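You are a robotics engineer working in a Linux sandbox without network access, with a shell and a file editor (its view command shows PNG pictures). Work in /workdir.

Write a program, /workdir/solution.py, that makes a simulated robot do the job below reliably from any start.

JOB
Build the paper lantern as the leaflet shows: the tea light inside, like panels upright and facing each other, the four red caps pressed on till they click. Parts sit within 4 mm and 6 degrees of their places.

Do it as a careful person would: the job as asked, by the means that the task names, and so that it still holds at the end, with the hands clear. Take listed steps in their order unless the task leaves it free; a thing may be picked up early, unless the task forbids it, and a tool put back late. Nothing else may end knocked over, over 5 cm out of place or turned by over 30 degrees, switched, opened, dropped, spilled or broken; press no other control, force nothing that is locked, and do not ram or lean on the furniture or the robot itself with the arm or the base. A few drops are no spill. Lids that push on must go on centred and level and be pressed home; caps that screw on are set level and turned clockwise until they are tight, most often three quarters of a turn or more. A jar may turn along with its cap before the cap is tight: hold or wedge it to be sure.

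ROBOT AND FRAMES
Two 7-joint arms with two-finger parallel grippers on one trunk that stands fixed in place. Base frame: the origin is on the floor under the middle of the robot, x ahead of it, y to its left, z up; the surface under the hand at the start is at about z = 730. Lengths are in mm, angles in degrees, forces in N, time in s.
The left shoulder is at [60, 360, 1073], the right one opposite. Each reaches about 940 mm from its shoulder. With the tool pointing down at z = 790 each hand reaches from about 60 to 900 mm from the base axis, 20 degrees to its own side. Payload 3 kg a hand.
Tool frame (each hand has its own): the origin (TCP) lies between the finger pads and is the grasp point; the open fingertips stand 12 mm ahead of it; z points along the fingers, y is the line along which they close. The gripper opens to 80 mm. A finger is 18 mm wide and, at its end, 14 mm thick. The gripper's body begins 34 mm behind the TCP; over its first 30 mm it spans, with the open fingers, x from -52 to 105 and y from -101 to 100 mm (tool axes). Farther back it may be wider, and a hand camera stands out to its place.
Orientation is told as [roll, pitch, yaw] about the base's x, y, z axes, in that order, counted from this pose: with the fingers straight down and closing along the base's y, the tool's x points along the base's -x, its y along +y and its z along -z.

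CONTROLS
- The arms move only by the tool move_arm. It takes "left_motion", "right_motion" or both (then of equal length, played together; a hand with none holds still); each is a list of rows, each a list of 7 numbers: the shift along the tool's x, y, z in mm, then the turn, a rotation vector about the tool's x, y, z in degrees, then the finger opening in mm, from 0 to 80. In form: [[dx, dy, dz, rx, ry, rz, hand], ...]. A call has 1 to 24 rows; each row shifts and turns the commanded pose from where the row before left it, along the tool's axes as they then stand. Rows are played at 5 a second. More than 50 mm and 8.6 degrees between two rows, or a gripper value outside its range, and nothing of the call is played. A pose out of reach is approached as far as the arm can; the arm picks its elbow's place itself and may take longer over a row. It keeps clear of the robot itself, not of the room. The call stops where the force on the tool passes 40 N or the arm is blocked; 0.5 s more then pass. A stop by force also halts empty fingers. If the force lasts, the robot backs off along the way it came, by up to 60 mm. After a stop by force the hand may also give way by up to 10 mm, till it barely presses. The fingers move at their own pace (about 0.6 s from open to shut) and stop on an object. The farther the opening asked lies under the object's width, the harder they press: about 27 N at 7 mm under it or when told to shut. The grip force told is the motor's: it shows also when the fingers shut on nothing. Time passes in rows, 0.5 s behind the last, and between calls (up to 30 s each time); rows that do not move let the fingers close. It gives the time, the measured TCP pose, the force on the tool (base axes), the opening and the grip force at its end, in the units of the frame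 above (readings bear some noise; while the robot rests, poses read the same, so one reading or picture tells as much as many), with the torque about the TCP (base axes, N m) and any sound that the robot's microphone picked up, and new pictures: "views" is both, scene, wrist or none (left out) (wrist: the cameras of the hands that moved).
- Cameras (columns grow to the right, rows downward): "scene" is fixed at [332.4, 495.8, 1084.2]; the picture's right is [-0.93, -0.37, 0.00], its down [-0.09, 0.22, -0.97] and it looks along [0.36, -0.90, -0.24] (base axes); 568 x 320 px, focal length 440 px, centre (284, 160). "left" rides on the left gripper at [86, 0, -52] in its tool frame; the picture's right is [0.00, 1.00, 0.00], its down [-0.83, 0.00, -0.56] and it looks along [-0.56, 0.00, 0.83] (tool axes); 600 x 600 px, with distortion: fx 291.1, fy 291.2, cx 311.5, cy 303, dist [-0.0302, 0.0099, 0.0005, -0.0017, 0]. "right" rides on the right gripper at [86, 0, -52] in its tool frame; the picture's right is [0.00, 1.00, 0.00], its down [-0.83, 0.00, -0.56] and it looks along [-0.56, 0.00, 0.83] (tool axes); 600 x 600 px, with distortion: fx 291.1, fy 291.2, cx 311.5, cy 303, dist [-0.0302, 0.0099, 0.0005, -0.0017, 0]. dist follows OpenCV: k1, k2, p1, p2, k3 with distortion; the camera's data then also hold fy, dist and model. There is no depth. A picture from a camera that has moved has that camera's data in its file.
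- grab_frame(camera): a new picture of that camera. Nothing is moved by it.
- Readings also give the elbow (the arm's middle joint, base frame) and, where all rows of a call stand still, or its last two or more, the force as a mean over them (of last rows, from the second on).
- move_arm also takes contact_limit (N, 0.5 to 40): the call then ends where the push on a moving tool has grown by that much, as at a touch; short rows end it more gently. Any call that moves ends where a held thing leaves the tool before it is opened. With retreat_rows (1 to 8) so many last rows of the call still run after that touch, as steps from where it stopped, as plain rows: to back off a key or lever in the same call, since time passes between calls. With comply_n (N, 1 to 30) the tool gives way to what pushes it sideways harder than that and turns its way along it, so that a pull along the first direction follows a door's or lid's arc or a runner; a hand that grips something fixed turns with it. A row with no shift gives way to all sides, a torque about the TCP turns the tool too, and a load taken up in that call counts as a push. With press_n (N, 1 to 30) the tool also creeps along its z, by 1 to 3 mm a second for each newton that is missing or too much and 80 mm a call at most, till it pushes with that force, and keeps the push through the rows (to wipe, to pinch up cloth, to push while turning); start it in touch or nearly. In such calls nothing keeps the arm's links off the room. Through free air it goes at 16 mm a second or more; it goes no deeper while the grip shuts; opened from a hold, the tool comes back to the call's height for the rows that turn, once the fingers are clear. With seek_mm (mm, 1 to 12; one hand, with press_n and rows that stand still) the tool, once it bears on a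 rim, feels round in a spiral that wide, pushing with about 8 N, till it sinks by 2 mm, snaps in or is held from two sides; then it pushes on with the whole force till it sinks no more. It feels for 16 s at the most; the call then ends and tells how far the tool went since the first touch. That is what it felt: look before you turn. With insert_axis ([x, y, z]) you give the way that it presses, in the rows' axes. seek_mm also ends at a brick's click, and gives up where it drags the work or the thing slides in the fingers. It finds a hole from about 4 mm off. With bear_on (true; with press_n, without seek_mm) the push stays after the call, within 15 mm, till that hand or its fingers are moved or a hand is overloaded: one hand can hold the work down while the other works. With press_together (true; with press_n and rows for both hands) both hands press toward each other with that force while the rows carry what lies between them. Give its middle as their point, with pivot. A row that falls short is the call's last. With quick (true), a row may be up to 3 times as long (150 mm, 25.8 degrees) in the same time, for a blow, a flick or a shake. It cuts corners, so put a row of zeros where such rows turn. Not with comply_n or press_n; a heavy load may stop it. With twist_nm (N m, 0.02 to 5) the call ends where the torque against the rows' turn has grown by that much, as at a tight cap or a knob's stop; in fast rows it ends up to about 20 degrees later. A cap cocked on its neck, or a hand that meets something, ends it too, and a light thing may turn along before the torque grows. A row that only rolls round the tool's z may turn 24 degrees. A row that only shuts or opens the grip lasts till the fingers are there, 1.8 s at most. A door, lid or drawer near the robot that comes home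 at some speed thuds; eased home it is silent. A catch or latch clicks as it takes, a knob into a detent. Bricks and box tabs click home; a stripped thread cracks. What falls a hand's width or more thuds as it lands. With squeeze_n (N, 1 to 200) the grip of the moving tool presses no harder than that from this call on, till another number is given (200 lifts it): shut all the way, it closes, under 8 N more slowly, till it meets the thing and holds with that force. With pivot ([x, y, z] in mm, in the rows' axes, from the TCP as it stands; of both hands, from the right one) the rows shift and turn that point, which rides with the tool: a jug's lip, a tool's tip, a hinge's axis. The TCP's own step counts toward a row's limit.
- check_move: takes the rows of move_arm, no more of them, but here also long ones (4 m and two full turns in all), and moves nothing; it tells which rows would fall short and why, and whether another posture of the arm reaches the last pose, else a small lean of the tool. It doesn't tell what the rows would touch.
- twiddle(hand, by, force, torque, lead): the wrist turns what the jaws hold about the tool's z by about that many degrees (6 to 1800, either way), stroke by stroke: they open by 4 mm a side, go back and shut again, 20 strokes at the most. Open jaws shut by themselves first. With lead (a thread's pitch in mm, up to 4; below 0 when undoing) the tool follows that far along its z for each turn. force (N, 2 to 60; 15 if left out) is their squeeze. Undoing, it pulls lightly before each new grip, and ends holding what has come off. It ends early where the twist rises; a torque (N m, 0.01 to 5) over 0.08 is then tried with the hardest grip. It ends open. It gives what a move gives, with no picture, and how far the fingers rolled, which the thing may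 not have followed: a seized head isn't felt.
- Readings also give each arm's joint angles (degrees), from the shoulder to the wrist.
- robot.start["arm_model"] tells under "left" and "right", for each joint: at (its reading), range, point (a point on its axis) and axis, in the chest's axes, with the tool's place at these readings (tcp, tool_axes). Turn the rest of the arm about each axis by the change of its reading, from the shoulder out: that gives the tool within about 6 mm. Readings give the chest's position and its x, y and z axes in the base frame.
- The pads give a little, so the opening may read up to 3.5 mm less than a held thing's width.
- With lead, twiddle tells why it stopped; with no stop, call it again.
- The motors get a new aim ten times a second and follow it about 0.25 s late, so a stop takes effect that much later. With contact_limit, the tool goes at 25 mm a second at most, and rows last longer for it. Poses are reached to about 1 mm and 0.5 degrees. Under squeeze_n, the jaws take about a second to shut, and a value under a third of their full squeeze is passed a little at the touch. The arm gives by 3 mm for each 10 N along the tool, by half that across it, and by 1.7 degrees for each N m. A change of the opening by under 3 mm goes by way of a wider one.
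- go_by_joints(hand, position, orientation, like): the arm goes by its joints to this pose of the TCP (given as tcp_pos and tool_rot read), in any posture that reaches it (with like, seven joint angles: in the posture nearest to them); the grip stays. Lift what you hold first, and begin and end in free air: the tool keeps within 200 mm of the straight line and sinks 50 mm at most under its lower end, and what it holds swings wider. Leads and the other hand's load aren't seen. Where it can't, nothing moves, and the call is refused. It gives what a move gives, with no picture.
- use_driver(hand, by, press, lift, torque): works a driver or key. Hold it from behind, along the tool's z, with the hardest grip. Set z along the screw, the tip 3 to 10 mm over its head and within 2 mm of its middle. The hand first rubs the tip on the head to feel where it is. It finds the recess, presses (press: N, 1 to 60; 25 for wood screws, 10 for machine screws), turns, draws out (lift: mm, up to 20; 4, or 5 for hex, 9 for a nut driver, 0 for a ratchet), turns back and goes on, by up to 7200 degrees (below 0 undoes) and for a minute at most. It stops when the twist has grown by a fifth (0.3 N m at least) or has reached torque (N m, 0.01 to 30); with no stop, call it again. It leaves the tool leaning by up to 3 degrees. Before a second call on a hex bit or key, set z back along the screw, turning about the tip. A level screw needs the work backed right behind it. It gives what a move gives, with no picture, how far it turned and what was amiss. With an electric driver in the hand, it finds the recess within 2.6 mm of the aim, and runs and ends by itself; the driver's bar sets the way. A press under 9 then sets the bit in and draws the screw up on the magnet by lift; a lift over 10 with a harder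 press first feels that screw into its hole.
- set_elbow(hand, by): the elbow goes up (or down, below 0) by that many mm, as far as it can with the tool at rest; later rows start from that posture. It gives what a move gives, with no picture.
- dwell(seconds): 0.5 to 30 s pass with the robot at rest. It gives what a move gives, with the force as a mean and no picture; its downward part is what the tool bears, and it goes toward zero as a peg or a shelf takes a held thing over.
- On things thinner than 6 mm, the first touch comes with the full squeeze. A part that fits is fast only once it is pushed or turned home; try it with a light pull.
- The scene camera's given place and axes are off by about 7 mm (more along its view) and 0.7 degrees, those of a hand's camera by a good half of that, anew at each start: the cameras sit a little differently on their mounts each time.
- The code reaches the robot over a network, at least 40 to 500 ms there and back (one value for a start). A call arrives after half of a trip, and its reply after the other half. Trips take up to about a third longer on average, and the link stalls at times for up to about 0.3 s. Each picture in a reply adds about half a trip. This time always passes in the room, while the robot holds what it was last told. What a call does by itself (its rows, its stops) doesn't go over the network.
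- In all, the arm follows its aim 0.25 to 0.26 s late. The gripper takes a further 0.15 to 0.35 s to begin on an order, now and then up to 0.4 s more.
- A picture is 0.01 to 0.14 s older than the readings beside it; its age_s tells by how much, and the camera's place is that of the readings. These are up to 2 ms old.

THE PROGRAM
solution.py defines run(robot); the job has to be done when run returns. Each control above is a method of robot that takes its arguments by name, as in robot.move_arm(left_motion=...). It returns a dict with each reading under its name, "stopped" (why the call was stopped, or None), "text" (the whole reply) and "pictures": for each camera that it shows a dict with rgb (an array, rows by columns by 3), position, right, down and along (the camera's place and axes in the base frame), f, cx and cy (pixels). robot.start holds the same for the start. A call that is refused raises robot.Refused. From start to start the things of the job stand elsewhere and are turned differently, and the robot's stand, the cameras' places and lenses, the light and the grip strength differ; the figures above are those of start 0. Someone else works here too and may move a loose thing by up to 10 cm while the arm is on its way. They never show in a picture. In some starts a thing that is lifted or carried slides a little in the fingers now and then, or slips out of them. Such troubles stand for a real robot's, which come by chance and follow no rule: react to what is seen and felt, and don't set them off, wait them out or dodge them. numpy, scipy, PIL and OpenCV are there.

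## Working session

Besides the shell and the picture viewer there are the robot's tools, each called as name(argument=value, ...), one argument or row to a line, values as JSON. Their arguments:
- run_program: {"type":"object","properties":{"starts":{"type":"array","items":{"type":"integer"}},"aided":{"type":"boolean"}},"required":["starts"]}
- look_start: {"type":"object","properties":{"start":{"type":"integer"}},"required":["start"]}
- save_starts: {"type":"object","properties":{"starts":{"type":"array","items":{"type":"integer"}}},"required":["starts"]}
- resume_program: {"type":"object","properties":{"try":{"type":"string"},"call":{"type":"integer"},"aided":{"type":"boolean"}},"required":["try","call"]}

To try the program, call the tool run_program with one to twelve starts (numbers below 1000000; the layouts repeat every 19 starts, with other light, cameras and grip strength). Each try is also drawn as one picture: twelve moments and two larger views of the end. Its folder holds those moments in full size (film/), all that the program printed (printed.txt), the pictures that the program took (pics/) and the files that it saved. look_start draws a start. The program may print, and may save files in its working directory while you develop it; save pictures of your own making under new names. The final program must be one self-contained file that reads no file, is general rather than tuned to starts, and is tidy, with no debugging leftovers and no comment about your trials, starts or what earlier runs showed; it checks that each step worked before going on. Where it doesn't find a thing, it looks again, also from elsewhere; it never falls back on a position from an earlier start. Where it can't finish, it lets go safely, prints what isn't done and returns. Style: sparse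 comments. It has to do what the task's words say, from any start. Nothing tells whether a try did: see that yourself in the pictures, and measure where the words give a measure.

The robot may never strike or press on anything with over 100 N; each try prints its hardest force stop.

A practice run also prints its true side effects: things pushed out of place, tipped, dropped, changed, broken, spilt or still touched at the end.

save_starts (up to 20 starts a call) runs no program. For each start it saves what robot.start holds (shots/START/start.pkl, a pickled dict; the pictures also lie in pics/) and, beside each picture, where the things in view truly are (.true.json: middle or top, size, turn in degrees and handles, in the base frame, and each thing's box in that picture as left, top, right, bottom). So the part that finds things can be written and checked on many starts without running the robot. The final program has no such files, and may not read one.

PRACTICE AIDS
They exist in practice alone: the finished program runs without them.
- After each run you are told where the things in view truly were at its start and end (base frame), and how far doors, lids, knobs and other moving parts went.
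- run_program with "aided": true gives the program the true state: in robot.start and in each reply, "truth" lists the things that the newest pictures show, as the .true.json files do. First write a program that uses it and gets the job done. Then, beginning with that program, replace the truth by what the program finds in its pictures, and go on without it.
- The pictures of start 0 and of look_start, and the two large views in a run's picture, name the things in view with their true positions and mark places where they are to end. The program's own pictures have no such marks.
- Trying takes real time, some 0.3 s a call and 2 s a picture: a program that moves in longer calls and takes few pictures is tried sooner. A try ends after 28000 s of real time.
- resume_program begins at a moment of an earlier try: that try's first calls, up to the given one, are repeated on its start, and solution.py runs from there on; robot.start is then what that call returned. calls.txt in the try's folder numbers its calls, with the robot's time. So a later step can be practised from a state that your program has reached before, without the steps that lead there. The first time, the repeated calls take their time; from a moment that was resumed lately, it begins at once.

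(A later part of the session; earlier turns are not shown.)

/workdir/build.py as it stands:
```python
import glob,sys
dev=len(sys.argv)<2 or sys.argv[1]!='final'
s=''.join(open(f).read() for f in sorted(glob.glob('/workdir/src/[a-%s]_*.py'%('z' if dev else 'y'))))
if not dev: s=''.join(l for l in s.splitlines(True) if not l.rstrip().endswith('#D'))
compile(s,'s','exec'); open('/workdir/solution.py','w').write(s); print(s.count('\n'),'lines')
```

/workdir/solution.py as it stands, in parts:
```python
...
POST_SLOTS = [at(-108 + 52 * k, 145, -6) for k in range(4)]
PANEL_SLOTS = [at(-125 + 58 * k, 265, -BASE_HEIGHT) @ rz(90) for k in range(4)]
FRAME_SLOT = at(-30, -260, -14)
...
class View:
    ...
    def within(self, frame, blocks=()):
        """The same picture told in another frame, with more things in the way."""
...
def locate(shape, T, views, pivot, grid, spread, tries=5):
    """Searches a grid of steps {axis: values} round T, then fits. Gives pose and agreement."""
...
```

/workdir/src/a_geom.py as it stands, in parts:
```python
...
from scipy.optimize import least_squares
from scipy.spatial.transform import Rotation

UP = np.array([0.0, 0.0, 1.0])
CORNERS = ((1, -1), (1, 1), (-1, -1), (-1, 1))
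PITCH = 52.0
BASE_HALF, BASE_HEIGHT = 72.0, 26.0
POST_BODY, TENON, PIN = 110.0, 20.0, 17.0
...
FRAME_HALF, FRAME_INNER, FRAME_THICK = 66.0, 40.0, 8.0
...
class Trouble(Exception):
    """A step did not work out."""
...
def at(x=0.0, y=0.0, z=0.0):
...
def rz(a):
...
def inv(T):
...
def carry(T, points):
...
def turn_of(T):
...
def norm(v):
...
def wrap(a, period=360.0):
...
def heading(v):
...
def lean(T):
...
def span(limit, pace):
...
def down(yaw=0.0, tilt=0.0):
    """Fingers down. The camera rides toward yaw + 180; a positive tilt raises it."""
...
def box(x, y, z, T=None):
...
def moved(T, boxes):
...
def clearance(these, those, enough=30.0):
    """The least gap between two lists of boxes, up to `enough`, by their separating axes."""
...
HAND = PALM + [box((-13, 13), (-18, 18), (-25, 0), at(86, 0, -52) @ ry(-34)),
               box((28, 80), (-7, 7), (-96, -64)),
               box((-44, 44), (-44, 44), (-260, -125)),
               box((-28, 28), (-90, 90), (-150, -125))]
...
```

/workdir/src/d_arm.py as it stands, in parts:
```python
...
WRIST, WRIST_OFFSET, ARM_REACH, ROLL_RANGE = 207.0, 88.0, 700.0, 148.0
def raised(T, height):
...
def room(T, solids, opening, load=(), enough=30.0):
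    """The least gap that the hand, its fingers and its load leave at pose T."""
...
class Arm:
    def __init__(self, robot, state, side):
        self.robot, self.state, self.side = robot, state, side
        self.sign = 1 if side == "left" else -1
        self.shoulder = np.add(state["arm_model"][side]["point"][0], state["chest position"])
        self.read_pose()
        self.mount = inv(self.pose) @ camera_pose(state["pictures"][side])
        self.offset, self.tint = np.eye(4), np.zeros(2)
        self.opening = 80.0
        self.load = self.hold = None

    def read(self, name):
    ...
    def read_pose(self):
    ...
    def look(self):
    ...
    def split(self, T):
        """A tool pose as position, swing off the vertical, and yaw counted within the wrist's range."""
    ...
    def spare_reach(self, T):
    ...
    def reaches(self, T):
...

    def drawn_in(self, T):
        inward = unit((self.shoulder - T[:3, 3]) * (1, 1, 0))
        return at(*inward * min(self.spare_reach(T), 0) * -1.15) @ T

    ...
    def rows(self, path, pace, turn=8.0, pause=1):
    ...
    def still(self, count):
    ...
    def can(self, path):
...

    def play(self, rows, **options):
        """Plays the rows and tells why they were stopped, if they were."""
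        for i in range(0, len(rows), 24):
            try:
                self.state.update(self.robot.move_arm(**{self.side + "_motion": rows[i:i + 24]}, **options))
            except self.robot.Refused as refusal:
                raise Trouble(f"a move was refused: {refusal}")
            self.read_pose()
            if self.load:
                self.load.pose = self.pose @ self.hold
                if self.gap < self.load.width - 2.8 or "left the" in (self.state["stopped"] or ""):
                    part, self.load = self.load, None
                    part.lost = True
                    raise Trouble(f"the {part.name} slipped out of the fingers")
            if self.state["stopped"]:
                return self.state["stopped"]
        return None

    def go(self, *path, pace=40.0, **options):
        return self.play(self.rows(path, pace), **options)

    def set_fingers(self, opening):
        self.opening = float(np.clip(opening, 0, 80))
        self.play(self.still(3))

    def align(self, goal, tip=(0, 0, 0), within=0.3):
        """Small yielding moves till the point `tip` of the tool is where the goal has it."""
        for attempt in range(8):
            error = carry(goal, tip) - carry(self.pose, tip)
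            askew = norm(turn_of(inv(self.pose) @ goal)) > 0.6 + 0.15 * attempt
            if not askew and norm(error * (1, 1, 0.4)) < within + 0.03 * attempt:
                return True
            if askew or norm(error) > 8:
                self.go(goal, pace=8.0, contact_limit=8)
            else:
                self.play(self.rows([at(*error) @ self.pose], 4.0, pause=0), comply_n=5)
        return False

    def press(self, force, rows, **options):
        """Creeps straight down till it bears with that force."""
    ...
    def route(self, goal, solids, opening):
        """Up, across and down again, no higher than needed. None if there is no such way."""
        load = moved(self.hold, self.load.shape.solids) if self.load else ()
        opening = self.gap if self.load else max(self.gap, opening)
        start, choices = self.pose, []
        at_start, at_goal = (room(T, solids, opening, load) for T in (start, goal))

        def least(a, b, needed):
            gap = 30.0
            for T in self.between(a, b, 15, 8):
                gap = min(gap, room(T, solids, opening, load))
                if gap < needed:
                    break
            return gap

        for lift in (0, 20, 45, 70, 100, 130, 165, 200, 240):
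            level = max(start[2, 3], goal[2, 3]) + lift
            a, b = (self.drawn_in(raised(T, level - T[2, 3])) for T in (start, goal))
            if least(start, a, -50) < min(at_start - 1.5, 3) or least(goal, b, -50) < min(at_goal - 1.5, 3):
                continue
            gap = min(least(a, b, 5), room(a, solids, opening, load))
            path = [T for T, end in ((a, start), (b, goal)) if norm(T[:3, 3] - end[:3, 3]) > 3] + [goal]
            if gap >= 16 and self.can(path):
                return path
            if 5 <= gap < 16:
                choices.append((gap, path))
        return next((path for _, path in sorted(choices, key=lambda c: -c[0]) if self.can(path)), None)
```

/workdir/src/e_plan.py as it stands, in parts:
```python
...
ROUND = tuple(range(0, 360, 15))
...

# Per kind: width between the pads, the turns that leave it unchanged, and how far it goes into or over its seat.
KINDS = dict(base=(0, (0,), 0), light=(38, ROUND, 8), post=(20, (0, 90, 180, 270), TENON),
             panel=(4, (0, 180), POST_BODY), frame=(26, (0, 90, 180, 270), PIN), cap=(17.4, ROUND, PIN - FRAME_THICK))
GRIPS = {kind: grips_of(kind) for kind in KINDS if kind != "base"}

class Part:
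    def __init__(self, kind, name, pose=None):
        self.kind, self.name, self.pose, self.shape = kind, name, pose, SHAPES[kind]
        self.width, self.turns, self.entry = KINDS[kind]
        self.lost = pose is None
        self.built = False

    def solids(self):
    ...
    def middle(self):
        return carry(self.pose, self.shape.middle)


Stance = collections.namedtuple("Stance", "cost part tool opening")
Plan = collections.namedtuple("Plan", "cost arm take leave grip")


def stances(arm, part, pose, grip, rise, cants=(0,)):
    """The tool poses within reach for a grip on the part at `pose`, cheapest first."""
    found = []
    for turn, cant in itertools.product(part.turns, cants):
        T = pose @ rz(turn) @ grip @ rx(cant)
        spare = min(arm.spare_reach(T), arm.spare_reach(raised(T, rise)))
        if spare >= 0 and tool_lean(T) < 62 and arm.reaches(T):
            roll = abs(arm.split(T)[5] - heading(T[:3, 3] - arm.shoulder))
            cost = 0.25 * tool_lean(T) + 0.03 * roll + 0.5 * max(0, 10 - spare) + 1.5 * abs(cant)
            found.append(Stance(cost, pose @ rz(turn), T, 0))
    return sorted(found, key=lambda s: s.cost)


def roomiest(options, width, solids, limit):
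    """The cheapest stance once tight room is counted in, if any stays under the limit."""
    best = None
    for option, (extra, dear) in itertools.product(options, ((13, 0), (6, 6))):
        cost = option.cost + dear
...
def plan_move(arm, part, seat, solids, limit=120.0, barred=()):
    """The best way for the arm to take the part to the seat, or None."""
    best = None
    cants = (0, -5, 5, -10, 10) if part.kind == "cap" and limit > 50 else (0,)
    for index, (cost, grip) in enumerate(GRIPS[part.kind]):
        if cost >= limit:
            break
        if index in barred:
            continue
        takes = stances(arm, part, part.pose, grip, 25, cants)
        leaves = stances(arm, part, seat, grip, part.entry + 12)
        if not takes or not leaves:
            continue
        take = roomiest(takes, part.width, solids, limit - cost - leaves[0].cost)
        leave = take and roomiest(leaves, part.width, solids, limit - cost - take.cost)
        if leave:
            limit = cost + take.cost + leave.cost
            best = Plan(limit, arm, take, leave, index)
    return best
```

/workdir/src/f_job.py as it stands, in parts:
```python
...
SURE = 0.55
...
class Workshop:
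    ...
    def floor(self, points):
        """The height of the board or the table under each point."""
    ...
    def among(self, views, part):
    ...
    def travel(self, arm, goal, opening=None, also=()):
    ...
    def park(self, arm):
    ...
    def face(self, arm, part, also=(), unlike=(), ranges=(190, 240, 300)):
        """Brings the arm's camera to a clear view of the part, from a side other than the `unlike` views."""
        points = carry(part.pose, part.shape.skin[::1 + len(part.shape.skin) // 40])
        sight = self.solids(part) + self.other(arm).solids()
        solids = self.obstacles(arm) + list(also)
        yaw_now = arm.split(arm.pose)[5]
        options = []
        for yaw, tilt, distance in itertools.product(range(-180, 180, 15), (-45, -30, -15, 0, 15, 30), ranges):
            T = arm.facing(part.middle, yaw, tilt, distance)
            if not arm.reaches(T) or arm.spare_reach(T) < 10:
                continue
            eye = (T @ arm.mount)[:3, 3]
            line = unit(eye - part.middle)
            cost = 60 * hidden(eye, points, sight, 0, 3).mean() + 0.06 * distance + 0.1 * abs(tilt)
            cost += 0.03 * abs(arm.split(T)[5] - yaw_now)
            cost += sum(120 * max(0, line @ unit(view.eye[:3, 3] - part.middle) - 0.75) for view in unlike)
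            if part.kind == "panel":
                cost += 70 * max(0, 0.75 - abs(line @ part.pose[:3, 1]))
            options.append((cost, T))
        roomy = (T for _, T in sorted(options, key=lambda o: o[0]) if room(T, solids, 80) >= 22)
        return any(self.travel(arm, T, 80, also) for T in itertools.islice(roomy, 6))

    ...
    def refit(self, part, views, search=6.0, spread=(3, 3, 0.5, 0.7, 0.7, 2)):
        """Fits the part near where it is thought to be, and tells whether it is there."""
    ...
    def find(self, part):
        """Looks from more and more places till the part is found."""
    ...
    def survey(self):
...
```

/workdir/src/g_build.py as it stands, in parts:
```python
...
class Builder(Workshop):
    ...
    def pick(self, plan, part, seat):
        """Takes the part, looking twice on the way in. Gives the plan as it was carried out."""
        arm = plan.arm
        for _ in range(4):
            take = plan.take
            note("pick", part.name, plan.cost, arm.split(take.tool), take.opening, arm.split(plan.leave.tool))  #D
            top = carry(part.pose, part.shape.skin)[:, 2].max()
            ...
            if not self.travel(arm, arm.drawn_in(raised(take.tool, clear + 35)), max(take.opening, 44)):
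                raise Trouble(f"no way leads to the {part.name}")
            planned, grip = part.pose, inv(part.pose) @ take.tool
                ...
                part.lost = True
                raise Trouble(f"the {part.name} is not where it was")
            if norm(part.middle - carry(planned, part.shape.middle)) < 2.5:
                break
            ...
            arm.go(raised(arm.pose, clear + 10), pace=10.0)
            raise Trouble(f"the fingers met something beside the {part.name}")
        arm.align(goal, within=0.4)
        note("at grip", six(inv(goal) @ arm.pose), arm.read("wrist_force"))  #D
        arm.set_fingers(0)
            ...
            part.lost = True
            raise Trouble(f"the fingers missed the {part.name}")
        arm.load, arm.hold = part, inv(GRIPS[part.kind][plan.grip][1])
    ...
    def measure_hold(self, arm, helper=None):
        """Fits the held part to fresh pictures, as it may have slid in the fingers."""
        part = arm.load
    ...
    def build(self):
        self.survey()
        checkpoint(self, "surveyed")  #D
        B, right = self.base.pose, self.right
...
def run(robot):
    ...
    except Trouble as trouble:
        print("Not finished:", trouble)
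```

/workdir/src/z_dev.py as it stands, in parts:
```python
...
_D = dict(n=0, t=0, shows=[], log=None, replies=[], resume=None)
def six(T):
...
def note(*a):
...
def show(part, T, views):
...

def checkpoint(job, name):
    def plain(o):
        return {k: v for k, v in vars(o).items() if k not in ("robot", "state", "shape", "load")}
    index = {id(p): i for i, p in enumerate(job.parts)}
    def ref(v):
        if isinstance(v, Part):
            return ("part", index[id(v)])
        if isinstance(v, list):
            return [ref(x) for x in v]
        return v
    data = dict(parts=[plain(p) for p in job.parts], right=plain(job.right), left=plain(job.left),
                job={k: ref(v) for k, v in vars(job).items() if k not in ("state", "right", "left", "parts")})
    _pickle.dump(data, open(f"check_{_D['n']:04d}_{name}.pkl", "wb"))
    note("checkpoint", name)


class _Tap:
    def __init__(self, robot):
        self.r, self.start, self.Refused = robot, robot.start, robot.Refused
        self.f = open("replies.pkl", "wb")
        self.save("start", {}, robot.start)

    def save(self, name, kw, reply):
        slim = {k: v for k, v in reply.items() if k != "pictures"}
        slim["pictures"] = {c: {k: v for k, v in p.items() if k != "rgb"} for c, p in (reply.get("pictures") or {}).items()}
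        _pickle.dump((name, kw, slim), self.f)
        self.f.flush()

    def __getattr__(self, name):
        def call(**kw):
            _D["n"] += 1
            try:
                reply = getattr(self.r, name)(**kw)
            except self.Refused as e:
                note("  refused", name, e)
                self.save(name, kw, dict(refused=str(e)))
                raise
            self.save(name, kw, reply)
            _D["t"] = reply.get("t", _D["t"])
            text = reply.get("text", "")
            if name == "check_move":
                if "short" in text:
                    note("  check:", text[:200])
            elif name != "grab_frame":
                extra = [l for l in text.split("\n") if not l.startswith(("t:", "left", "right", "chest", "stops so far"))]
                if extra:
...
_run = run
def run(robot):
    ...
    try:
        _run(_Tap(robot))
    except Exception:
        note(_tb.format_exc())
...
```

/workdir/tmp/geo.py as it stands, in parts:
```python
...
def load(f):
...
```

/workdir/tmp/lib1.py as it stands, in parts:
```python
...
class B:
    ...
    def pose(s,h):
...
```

View /workdir/tmp/a.png

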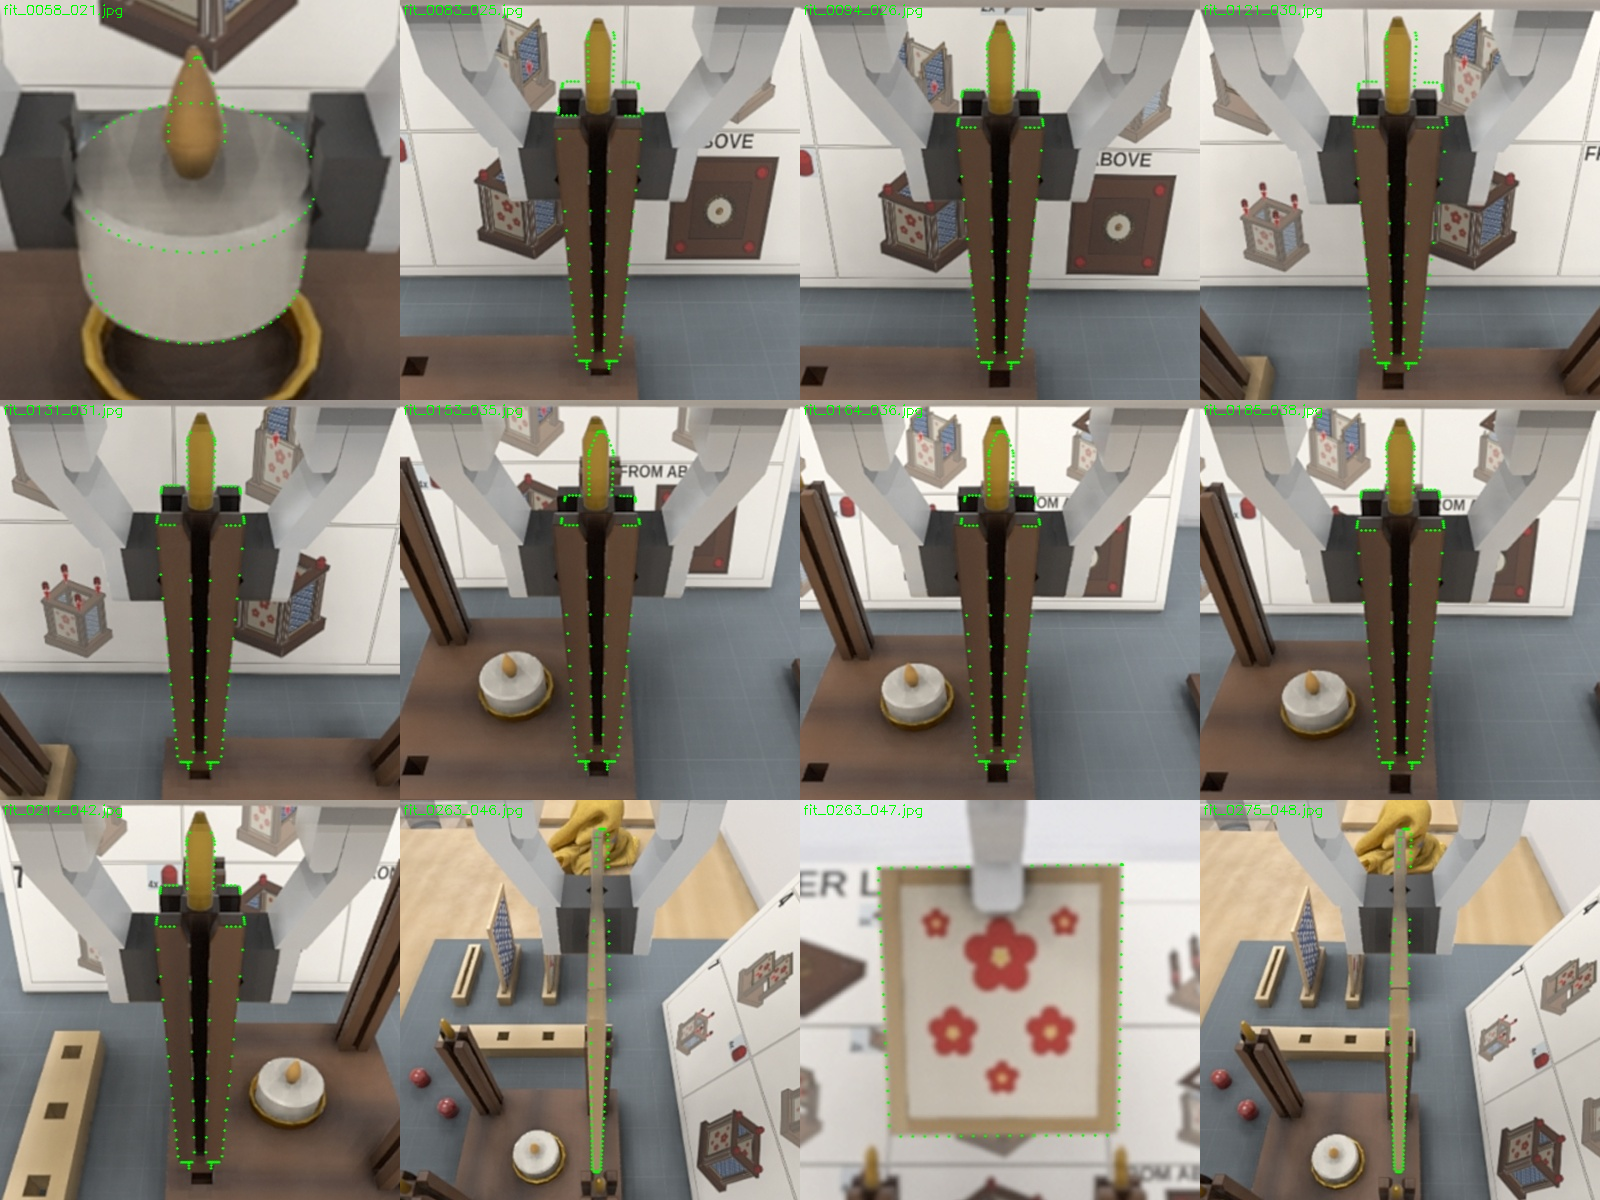

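```bash
cd /workdir && cp -r src tmp/src_006 && python3 - <<'E'
import re
p='src/d_arm.py'; s=open(p).read()
s=s.replace('''        self.offset, self.tint = np.eye(4), np.zeros(2)
        self.opening = 80.0
''','''        self.offset, self.tint = np.eye(4), np.zeros(2)
        self.midway = 0.0  # the tool's y at which the camera sees the jaws meet
        self.opening = 80.0
''')
s=s.replace('''    def drawn_in(self, T):''','''    def track(self, T):
        """Points under the arm, seen from above, with the tool at T."""
        return np.linspace(self.shoulder, T[:3, 3] - WRIST * T[:3, 2], 25)[:, :2]

    def drawn_in(self, T):''')
a=s.index('    def play(self'); b=s.index('    def set_fingers')
s=s[:a]+'''    def play(self, rows, **options):
        """Plays the rows and tells why they were stopped, if they were."""
        for i in range(0, len(rows), 24):
            self.send(rows[i:i + 24], **options)
            stopped = self.state["stopped"]
            if self.load:
                self.feel_load(stopped)
            if stopped:
                return stopped
        return None

    def send(self, rows, **options):
        try:
            self.state.update(self.robot.move_arm(**{self.side + "_motion": rows}, **options))
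        except self.robot.Refused as refusal:
            raise Trouble(f"a move was refused: {refusal}")
        self.read_pose()

    def feel_load(self, stopped):
        part = self.load
        part.pose = self.pose @ self.hold
        if stopped:
            said = self.state["text"]
            self.send(self.still(3))
            self.state["text"] += said
        if self.gap < 1.5:
            self.load, part.lost = None, True
            raise Trouble(f"the {part.name} slipped out of the fingers")

    def go(self, *path, pace=40.0, **options):
        stopped = self.play(self.rows(path, pace), **options)
        miss = inv(self.pose) @ path[-1]
        return stopped or ("it fell short" if norm(miss[:3, 3]) > 8 or norm(turn_of(miss)) > 4 else None)

    def rise(self, height, pace=10.0):
        return self.go(self.drawn_in(raised(self.pose, height)), pace=pace)

'''+s[b:]
a=s.index('        for lift in (0, 20')
s=s[:a]+'''        def ways():
            for lift in (0, 20, 45, 70, 100, 130, 165, 200, 240):
                level = max(start[2, 3], goal[2, 3]) + lift
                a, b = (self.drawn_in(raised(T, level - T[2, 3])) for T in (start, goal))
                if least(start, a, -50) < min(at_start - 1.5, 3) or least(goal, b, -50) < min(at_goal - 1.5, 3):
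                    continue
                gap = min(least(a, b, 5), room(a, solids, opening, load))
                path = [T for T, end in ((a, start), (b, goal)) if norm(T[:3, 3] - end[:3, 3]) > 3] + [goal]
                if gap >= wanted:
                    yield path
                elif gap >= 5:
                    tight.append((gap, path))
            yield from (path for _, path in sorted(tight, key=lambda way: -way[0]))

        return next((path for path in itertools.islice(ways(), 4) if self.can(path)), None)
'''
s=s.replace("start, choices = self.pose, []","start, tight, wanted = self.pose, [], 24 if self.load else 16")
open(p,'w').write(s)

p='src/e_plan.py'; s=open(p).read()
s=s.replace('''# Per kind: width between the pads, the turns that leave it unchanged, and how far it goes into or over its seat.
KINDS = dict(base=(0, (0,), 0), light=(38, ROUND, 8), post=(20, (0, 90, 180, 270), TENON),
             panel=(4, (0, 180), POST_BODY), frame=(26, (0, 90, 180, 270), PIN), cap=(17.4, ROUND, PIN - FRAME_THICK))
''','''# Per kind: its width between the pads, and the turns that leave it unchanged.
KINDS = dict(base=(0, (0,)), light=(38, ROUND), post=(20, (0, 90, 180, 270)), panel=(4, (0, 180)),
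             frame=(26, (0, 90, 180, 270)), cap=(17.4, ROUND))
''')
s=s.replace("self.width, self.turns, self.entry = KINDS[kind]","self.width, self.turns = KINDS[kind]")
s=s.replace("        self.built = False\n","        self.seat = None\n")
s=s.replace('''        return carry(self.pose, self.shape.middle)

''','''        return carry(self.pose, self.shape.middle)

    @property
    def top(self):
        return carry(self.pose, self.shape.skin)[:, 2].max()

    def posed(self, pose):
        return Part(self.kind, self.name, pose)

    def miss(self, pose):
        """How far the part is from that pose, in mm and degrees."""
        turns = [lean(inv(pose) @ self.pose)]
        if self.turns != ROUND:
            turns.append(abs(wrap(heading((inv(pose) @ self.pose)[:3, 0]), 360 / len(self.turns))))
        return norm(self.middle - carry(pose, self.shape.middle)), max(turns)


class Seat:
    """A place for a part, how far the part goes into or over it, and whether it is in the lantern."""

    def __init__(self, pose, entry, final=True):
        self.pose, self.entry, self.final = pose, entry, final

''')
s=s.replace('"cost arm take leave grip"','"cost arm part seat take leave grip"')
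s=s.replace("stances(arm, part, seat, grip, part.entry + 12)","stances(arm, part, seat.pose, grip, seat.entry + 14)")
s=s.replace("Plan(limit, arm, take, leave, index)","Plan(limit, arm, part, seat, take, leave, index)")
open(p,'w').write(s)

p='src/f_job.py'; s=open(p).read()
s=s.replace('''        yaw_now = arm.split(arm.pose)[5]
''','''        yaw_now = arm.split(arm.pose)[5]
        other = self.other(arm).track(self.other(arm).pose)
''')
s=s.replace('''            if not arm.reaches(T) or arm.spare_reach(T) < 10:
                continue
            eye''','''            if not arm.reaches(T) or arm.spare_reach(T) < 10 or cdist(arm.track(T), other).min() < 200:
                continue
            eye''')
s=s.replace("cost += 70 * max(0, 0.75 - abs(line @ part.pose[:3, 1]))","cost += 70 * max(0, 0.65 - abs(line @ part.pose[:3, 1]))")
open(p,'w').write(s)
p='src/a_geom.py'; s=open(p).read()
s=s.replace("from scipy.spatial.transform","from scipy.spatial.distance import cdist\nfrom scipy.spatial.transform")
open(p,'w').write(s)
E
cat > src/g_hand.py <<'E'


# ---------------------------------------------------------------- handling

class Handler(Workshop):
    """Takes one part from where it is to a seat."""

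    def plan(self, part, seats, limit=120.0):
        """The cheapest way to move the part to one of the seats that the arm also confirms."""
        solids = self.solids(part)
        barred = collections.defaultdict(list)
        for _ in range(5):
            best = None
            for bound in sorted({min(limit, 30), limit}):
                for (arm, extra), seat in itertools.product(((self.right, 0), (self.left, 10)), seats):
                    plan = plan_move(arm, part, seat, solids, (best.cost if best else bound) - extra, barred[arm, seat])
                    best = plan._replace(cost=plan.cost + extra) if plan else best
                if best:
                    break
            if best is None:
                return None
            take, leave = best.take.tool, best.leave.tool
            self.park(self.other(best.arm))
            if best.arm.can([raised(take, 25), take, raised(leave, best.seat.entry + 14), leave]):
                return best
            note("cannot", best.arm.side, best.arm.split(take), best.arm.split(leave))  #D
            barred[best.arm, best.seat].append(best.grip)
        return None

    def confirm(self, arm, part, search):
        if not self.refit(part, [self.look(arm)], search):
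            part.lost = True
            raise Trouble(f"the {part.name} is not where it was")

    def pick(self, plan):
        """Takes the part, looking twice on the way in."""
        arm, part, take = plan.arm, plan.part, plan.take
        note("PICK", part.name, arm.side, plan.cost, arm.split(take.tool), take.opening, arm.split(plan.leave.tool))  #D
        planned = part.middle
        grip = inv(part.pose) @ take.tool @ at(0, -arm.midway, 0)
        clear = part.top - take.tool[2, 3] + 18
        if not self.travel(arm, arm.drawn_in(raised(take.tool, clear + 35)), max(take.opening, 44)):
            raise Trouble(f"no way leads to the {part.name}")
        self.confirm(arm, part, 12)
        if norm(part.middle - planned) > 4:
            raise Trouble(f"the {part.name} has shifted")
        arm.opening = float(take.opening)
        arm.go(arm.drawn_in(raised(part.pose @ grip, clear + 3)), pace=20.0)
        self.confirm(arm, part, 4)
        goal = part.pose @ grip
        arm.align(arm.drawn_in(raised(goal, clear)), within=0.9)
        if arm.go(raised(goal, 2.5), pace=5.0, contact_limit=5):
            arm.rise(clear + 10)
            part.lost = True
            raise Trouble(f"the fingers met something beside the {part.name}")
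        arm.align(goal, within=0.4)
        arm.set_fingers(0)
        note("gripped", arm.gap, arm.read("wrist_force"), six(inv(goal) @ arm.pose))  #D
        if not max(part.width - 4.5, 1.5) < arm.gap < part.width + 1.5:
            arm.set_fingers(take.opening)
            arm.rise(clear + 10)
            part.lost = True
            raise Trouble(f"the fingers missed the {part.name}")
        arm.load, arm.hold = part, at(0, arm.midway, 0) @ inv(GRIPS[part.kind][plan.grip][1])
        part.seat = None
        if arm.rise(25, 8.0):
            raise Trouble(f"the {part.name} did not come free")

    def measure_hold(self, arm, helper=None):
        """Fits the held part to fresh pictures, as it may have slid in the fingers."""
        part = arm.load
        views = [self.look(arm)] + ([self.look(helper)] if helper else [])
        views = [view.within(arm.pose) for view in self.among(views, part)]
        spread = (3, 1, 2, 0, 2, 0) if part.kind == "cap" else (4, 1, 4, 0.7, 4, 0.7)
        hold, quality = locate(part.shape, arm.hold, views, np.eye(4), {1: span(2.5, 0.25)}, spread, 3)
        first = quality  #D
        if quality < 0.85:
            grid = {0: span(10, 1), 2: span(14, 1), 4: span(14, 1)}
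            other, better = locate(part.shape, arm.hold, views, np.eye(4), grid, spread, 8)
            if better > quality + 0.04:
                hold, quality = other, better
        note("hold", part.name, six(hold @ inv(arm.hold)), first, quality, arm.gap)  #D
        show(part, hold, views)  #D
        if quality >= SURE:
            arm.hold, part.pose = hold, arm.pose @ hold
        if quality >= 0.7:
            arm.midway = -carry(inv(hold), (0, 0, 0)) @ hold[1, :3] if part.kind != "frame" else arm.midway
        return quality

    def watch(self, arm, seat, over):
        """Brings the other hand's camera to the held part, clear of this hand's way down."""
        helper = self.other(arm)
        way = [(B, half + 20) for height in np.linspace(0, over, 6)
               for B, half in moved(raised(seat, height) @ inv(arm.hold), HAND)]
        return helper if self.face(helper, arm.load, way, ranges=(240, 300, 360)) else None

    def sink(self, arm, seat, entry, seek):
        """Lets the held part down with a light push, and tells whether it got to the bottom."""
        def height():
            return arm.load.pose[2, 3] - seat[2, 3]

        for _ in range(8):
            before = height()
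            if 20 < before < entry - 5:
                arm.go(raised(arm.pose, 5 - before), pace=5.0, contact_limit=8, comply_n=3)
            arm.press(5, 10)
            note("sunk", six(inv(seat) @ arm.load.pose), arm.read("wrist_force"))  #D
            if arm.read("wrist_force")[2] < 2.5 and before - height() > 1.5 and height() > -3:
                continue
            if height() < 3:
                return True
            if before - height() > 1.5:
                continue
            if not seek or height() < entry - 6:
                return False
            seek = False
            arm.press(8, 10, seek_mm=4)
            note("sought", six(inv(seat) @ arm.load.pose), arm.read("wrist_force"))  #D
        return False

    def put(self, arm, seat, pose, opening):
        """Carries the held part over the seat, lines it up, lets it in and lets go. `pose` is the seat's, turned to suit."""
        part = arm.load
        between_pins = part.kind == "panel" and seat.final
        over = seat.entry + (PIN + 8 if between_pins else 14)
        if not self.travel(arm, arm.drawn_in(raised(pose, over) @ inv(arm.hold))):
            raise Trouble(f"no way leads to the place for the {part.name}")
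        foot = (0, 0, -TENON if part.kind == "post" else 0)
        helper = None
        for attempt in range(6):
            if helper is None and (part.kind == "panel" or attempt >= 2):
                helper = self.watch(arm, pose, over)
            self.measure_hold(arm, helper)
            goal, tip = pose @ inv(arm.hold), carry(arm.hold, foot)
            if helper and not arm.can([raised(goal, over), goal]):
                self.park(helper)
                helper = None
            if between_pins:
                arm.align(arm.drawn_in(raised(goal, over - 3)), tip, 0.8)
                arm.go(raised(goal, seat.entry + 3), pace=5.0, contact_limit=3)
            arm.align(raised(goal, seat.entry + 3), tip, 0.3 if seat.entry else 1.0)
            note("aligned", six(inv(pose) @ part.pose), arm.read("wrist_force"))  #D
            if self.sink(arm, pose, seat.entry, attempt % 2 == 1):
                break
            arm.rise(over - (part.pose[2, 3] - pose[2, 3]), 8.0)
        else:
            raise Trouble(f"the {part.name} did not go in")
        if part.kind == "cap" and seat.final:
            self.click(arm, part)
        self.let_go(arm, opening)
        self.check(part, seat, pose, helper or arm)

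    def click(self, arm, cap):
        for force in (10, 15, 20, 25, 30):
            arm.press(force, 6)
            note("cap", force, cap.pose[2, 3] - self.base.pose[2, 3], arm.read("wrist_force"))  #D
            if "click" in self.state["text"]:
                return

    def let_go(self, arm, opening):
        part, arm.load = arm.load, None
        arm.set_fingers(opening)
        arm.rise(max(part.top - arm.pose[2, 3], 0) + 40, 12.0)

    def check(self, part, seat, pose, arm):
        """Looks whether the part sits on its seat, from a second place if the first look doesn't show it."""
        part.pose, views = pose, [self.look(arm)]
        seen = self.refit(part, views, 4, (2, 2, 2, 2, 2, 2))
        if not seen or any(np.greater(part.miss(seat.pose), (2.5, 3.5))):
            self.park(self.other(arm))
            part.pose = pose
            if self.face(arm, part, unlike=views):
                views.append(self.look(arm))
            seen = self.refit(part, views, 6, (3, 3, 3, 3, 3, 3))
        note("LEFT", part.name, six(inv(pose) @ part.pose), seen)  #D
        if not seen:
            part.lost = True
            raise Trouble(f"the {part.name} is not where it was put")
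        if seat.final and any(np.greater(part.miss(seat.pose), (3.5, 5))):
            raise Trouble(f"the {part.name} does not sit right")
        part.seat = seat if seat.final else None

    def carry_out(self, plan):
        self.pick(plan)
        self.put(plan.arm, plan.seat, plan.leave.part, plan.leave.opening)

    def rests(self, part):
        """Free places outside the lantern where the part stands safely, best first."""
        B = self.base.pose
        if part.kind in ("light", "cap"):
            others = self.solids(part)[2:]
            places = [B @ at(x, y, -BASE_HEIGHT) for x in (-170, -145) for y in range(-200, 101, 20)]
            places.sort(key=lambda T: 0.02 * norm(T[:3, 3] - part.middle) - clearance(part.posed(T).solids(), others, 60))
            return [Seat(T, 0, False) for T in places[:2]]
        slots, entry = dict(post=(POST_SLOTS, TENON), panel=(PANEL_SLOTS, 12), frame=([FRAME_SLOT], 0))[part.kind]
        others = [solid for other in self.parts[1:] if other is not part and other.pose is not None for solid in other.solids()]
        return [Seat(B @ slot, entry, False) for slot in slots if clearance(part.posed(B @ slot).solids(), others) > 3]

    def set_aside(self, arm):
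        """Puts the held part down in a safe place."""
        part = arm.load
        self.park(self.other(arm))
        solids, grip = self.solids(part), inv(arm.hold)
        for seat in self.rests(part):
            leave = roomiest(stances(arm, part, seat.pose, grip, seat.entry + 14), part.width, solids, 200)
            if leave and arm.load:
                try:
                    return self.put(arm, seat, leave.part, leave.opening)
                except Trouble as trouble:
                    print(trouble)
        if arm.load:
            depth = carry(part.pose, part.shape.skin)[:, 2].min() - self.floor(part.middle[None])[0]
            arm.go(raised(arm.pose, -depth), pace=5.0, contact_limit=4)
            self.let_go(arm, part.width + 13)
            part.lost = True
E
git mv src/g_build.py tmp/ 2>/dev/null || mv src/g_build.py tmp/g_build_old.py
cat > src/h_build.py <<'E'


# ---------------------------------------------------------------- the leaflet's steps

class Builder(Handler):
    def __init__(self, robot):
        super().__init__(robot)
        self.seats = {}

    def steps(self):
        return [("the tea light", [self.light]), ("the posts", self.posts),
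                ("the blossom panels", [p for p in self.panels if "blossom" in p.name]),
                ("the wave panels", [p for p in self.panels if "wave" in p.name]),
                ("the top frame", [self.frame]), ("the caps", self.caps)]

    def pins(self):
        """Where the four pins leave the posts: as seen once a post stands, else as drawn."""
        B, out = self.base.pose, []
        for sx, sy in CORNERS:
            drawn = carry(B, (sx * PITCH, sy * PITCH, POST_BODY))
            seen = [carry(post.pose, (0, 0, POST_BODY)) for post in self.posts if post.seat]
            out.append(np.r_[next((p for p in seen if norm(p - drawn) < 8), drawn)[:2], drawn[2]])
        return np.array(out)

    def seats_for(self, part):
        B, pins = self.base.pose, self.pins()
        if part.kind == "light":
            return [Seat(B, 7)]
        if part.kind == "post":
            return [Seat(B @ at(sx * PITCH, sy * PITCH), TENON) for sx, sy in CORNERS]
        if part.kind == "panel":
            pairs = ((0, 1), (2, 3)) if "blossom" in part.name else ((0, 2), (1, 3))
            return [Seat(at(*(pins[i] + pins[j]) / 2 - POST_BODY * UP) @ rz(heading(pins[j] - pins[i])), POST_BODY)
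                    for i, j in pairs]
        if part.kind == "frame":
            return [Seat(at(*pins.mean(0)) @ rz(heading(B[:3, 0])), PIN)]
        return [Seat(at(*pin + FRAME_THICK * UP), PIN - FRAME_THICK) for pin in pins]

    def free_seats(self, part):
        taken = [other.seat.pose[:3, 3] for other in self.parts if other.seat and other.kind == part.kind]
        return [seat for seat in self.seats_for(part) if all(norm(seat.pose[:3, 3] - t) > 20 for t in taken)]

    def hemmed_in(self):
        """The loose caps that the hand could hardly get at once the lantern stands."""
        lantern = [box((-62, 62), (-62, 62), (0, POST_BODY)),
                   box((-FRAME_HALF, FRAME_HALF), (-FRAME_HALF, FRAME_HALF), (POST_BODY, POST_BODY + FRAME_THICK))]
        later = [*self.posts, *self.panels, self.frame, self.light]
        out = []
        for cap in self.caps:
            if cap.seat is None and not cap.lost:
                solids = self.solids(cap, *later) + moved(self.base.pose, lantern)
                if not any(plan_move(self.right, cap, seat, solids, 45) for seat in self.seats_for(cap)[::3]):
                    out.append(cap)
        return out

    def next_plan(self, loose):
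        """The next move for a step with these parts still loose."""
        seats = self.free_seats(loose[0])
        loose = sorted(loose, key=lambda part: -norm(part.middle - self.right.shoulder))
        if loose[0].kind in ("light", "post"):
            for cap in self.hemmed_in():
                plan = self.plan(cap, self.rests(cap), 90)
                if plan:
                    return plan
                loose.sort(key=lambda part: norm(part.middle - cap.middle))
                seats = [max(seats, key=lambda seat: norm(seat.pose[:3, 3] - cap.middle))]
        for limit, part in itertools.product((45, 120), loose):
            plan = self.plan(part, seats, limit)
            if plan:
                return plan
            if limit == 45 and part is loose[-1]:
                plan = self.relay(loose, seats)
                if plan:
                    return plan
        raise Trouble(f"the {loose[0].name} cannot be gripped where it is")

    def relay(self, loose, seats):
        """A move to a resting place from which the lantern is in easy reach."""
        for part in loose:
            solids = self.solids(part)
            rests = [rest for rest in self.rests(part) if norm(rest.pose[:3, 3] - part.pose[:3, 3]) > 20
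                     and any(plan_move(self.right, part.posed(rest.pose), seat, solids, 30) for seat in seats)]
            plan = self.plan(part, rests)
            if plan:
                return plan
        return None

    def do_step(self, parts):
        troubles = 0
        for _ in range(6 * len(parts) + 12):
            loose = [part for part in parts if part.seat is None]
            if not loose:
                return
            try:
                for part in self.parts:
                    if part.lost:
                        self.find(part)
                self.carry_out(self.next_plan(loose))
            except Trouble as trouble:
                print(trouble)
                note("TROUBLE", trouble)  #D
                troubles += 1
                self.free_hands()
                if troubles > 4 + len(parts):
                    raise
            checkpoint(self, "")  #D
        raise Trouble("the step took too many moves")

    def free_hands(self):
        for arm in (self.right, self.left):
            if arm.load:
                self.set_aside(arm)

    def build(self):
        for _, parts in self.steps():
            self.do_step(parts)
        self.park(self.left)
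        self.park(self.right)


def run(robot):
    job = Builder(robot)
    try:
        job.survey()
        checkpoint(job, "surveyed")  #D
        job.build()
    except Trouble as trouble:
        print("Not finished:", trouble)
E
python3 - <<'E'
p='/workdir/src/z_dev.py'; s=open(p).read()
a=s.index('def checkpoint'); b=s.index('class _Tap')
s=s[:a]+'''def checkpoint(job, name):
    def plain(o):
        d = {k: v for k, v in vars(o).items() if k not in ("robot", "state", "shape", "load")}
        if d.get("seat"):
            d["seat"] = vars(d["seat"])
        return d
    index = {id(p): i for i, p in enumerate(job.parts)}
    def ref(v):
        if isinstance(v, Part):
            return ("part", index[id(v)])
        if isinstance(v, list):
            return [ref(x) for x in v]
        return v
    data = dict(parts=[plain(p) for p in job.parts], right=plain(job.right), left=plain(job.left), n=_D["n"],
                state={k: v for k, v in job.state.items() if k != "pictures"},
                job={k: ref(v) for k, v in vars(job).items() if k not in ("state", "right", "left", "parts")})
    _pickle.dump(data, open(f"check_{_D['n']:04d}.pkl", "wb"))


def restore(data, robot):
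    job = Builder.__new__(Builder)
    job.state = dict(data["state"])
    job.parts = []
    for d in data["parts"]:
        p = Part(d["kind"], d["name"])
        vars(p).update(d)
        if d.get("seat"):
            p.seat = Seat.__new__(Seat)
            vars(p.seat).update(d["seat"])
        job.parts.append(p)
    def deref(v):
        if isinstance(v, tuple) and v and isinstance(v[0], str) and v[0] == "part":
            return job.parts[v[1]]
        return [deref(x) for x in v] if isinstance(v, list) else v
    vars(job).update({k: deref(v) for k, v in data["job"].items()})
    for side in ("right", "left"):
        arm = Arm.__new__(Arm)
        vars(arm).update(data[side], robot=robot, state=job.state, load=None)
        setattr(job, side, arm)
    return job


'''+s[b:]
s=s.replace('''if "short" in text:''','''if "fall short:" in text:''')
s=s.replace('''("t:", "left", "right", "chest", "stops so far")''','''("t:", "left_", "right_", "chest", "stops so far", "left joints allow", "right joints allow")''')
s=s.replace('''        _run(_Tap(robot))
''','''        if _D["resume"]:
            data = _pickle.loads(_zlib.decompress(_b64.b64decode(_D["resume"])))
            _D["n"] = data["n"]
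            job = restore(data, _Tap(robot))
            try:
                job.build()
            except Trouble as trouble:
                print("Not finished:", trouble)
        else:
            _run(_Tap(robot))
''')
open(p,'w').write(s)
open('/workdir/build.py','w').write('''import glob,sys,zlib,base64
mode=sys.argv[1] if len(sys.argv)>1 else 'dev'
dev=mode!='final'
s=''.join(open(f).read() for f in sorted(glob.glob('/workdir/src/[a-%s]_*.py'%('z' if dev else 'y'))))
if not dev: s=''.join(l for l in s.splitlines(True) if not l.rstrip().endswith('#D'))
if mode=='resume': s+='\\n_D["resume"]=%r\\n'%base64.b64encode(zlib.compress(open(sys.argv[2],'rb').read()))
compile(s,'s','exec'); open('/workdir/solution.py','w').write(s); print(s.count('\\n'),'lines')
''')
E
python3 build.py; cat tmp/t7.py; head -c 600 runs/006_start7/calls.txt; tail -3 runs/006_start7/calls.txt
```

```text
1609 lines
import sys; A=sys.argv[1:]; sys.argv=sys.argv[:1]
exec(open('/workdir/tmp/t6.py').read())
for s in map(int,A):
    R,L,B,P=world(s); t=time.time(); out=[]
    sol=lambda *w: moved(B,FIXTURES)+[b for p in P if p not in w for b in p.solids()]
    caps=P[11:]
    final=lambda c: moved(B,FIXTURES+[box((-62,62),(-62,62),(0,110)),box((-66,66),(-66,66),(110,118))])+[b for p in [P[0]]+caps if p is not c for b in p.solids()]
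    stuck=[c for c in caps if not plan_move(R,c,B@at(52,52,118),final(c),limit=45)]
    P[1].pose=B
    posts=P[2:6]; socks=[B@at(52*a,52*b) for a,b in CORNERS]; n=0
    while True:
        for c in list(stuck):
            spot=B@at(-160,-100+60*n,-26)
            pl=plan_move(R,c,spot,sol(c),limit=90)
            if pl: out.append(f'CAP{(inv(B)@c.pose)[:2,3].round()}'+show(pl,R)); c.pose=spot; stuck.remove(c); n+=1
        if not posts: break
        pairs=[(i,j) for j in range(len(socks)) for i in range(len(posts))]
        if stuck: c=stuck[0]; pairs.sort(key=lambda ij: norm(posts[ij[0]].middle-c.middle)-norm(socks[ij[1]][:3,3]-c.middle))
        for i,j in pairs:
            pl=plan_move(R,posts[i],socks[j],sol(posts[i]),limit=60)
            if pl: break
        out.append(f'{(inv(B)@posts[i].pose)[0,3]:.0f}>{(inv(B)@socks[j])[:2,3]}'+show(pl,R)); posts.pop(i).pose=socks.pop(j)
    print(s,*out,'STUCK' if stuck else '',round(time.time()-t,1))
1 0.1 s check_move
2 3.7 s move_arm
3 3.8 s check_move
4 6.8 s move_arm
5 6.9 s grab_frame
6 7.8 s check_move
7 11.0 s move_arm
8 11.1 s grab_frame
9 11.3 s check_move
10 13.5 s move_arm
11 13.6 s grab_frame
12 13.8 s check_move
13 17.6 s move_arm
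14 17.7 s grab_frame
15 17.9 s check_move
16 20.0 s move_arm
17 20.1 s grab_frame
18 20.3 s check_move
19 24.5 s move_arm
20 24.6 s grab_frame
21 24.8 s check_move
22 28.2 s move_arm
23 28.3 s grab_frame
24 29.8 s check_move
25 34.0 s move_arm
26 34.1 s grab_frame
27 34.2 s check_move
28 38.4 s move_arm
29 38.5 s grab_frame
30 38.7 s check_move
31 42417 482.4 s move_arm
418 482.5 s check_move
419 485.6 s move_arm
```

```bash
cd /workdir && python3 - <<'E'
p='src/g_hand.py'; s=open(p).read()
s=s.replace('''        if quality >= 0.7:
            arm.midway = -carry(inv(hold), (0, 0, 0)) @ hold[1, :3] if part.kind != "frame" else arm.midway
''','''        if quality >= 0.7 and part.kind != "frame":
            arm.midway = -inv(hold)[1, 3]
''')
open(p,'w').write(s)
E
python3 build.py
```

```text
1609 lines
```

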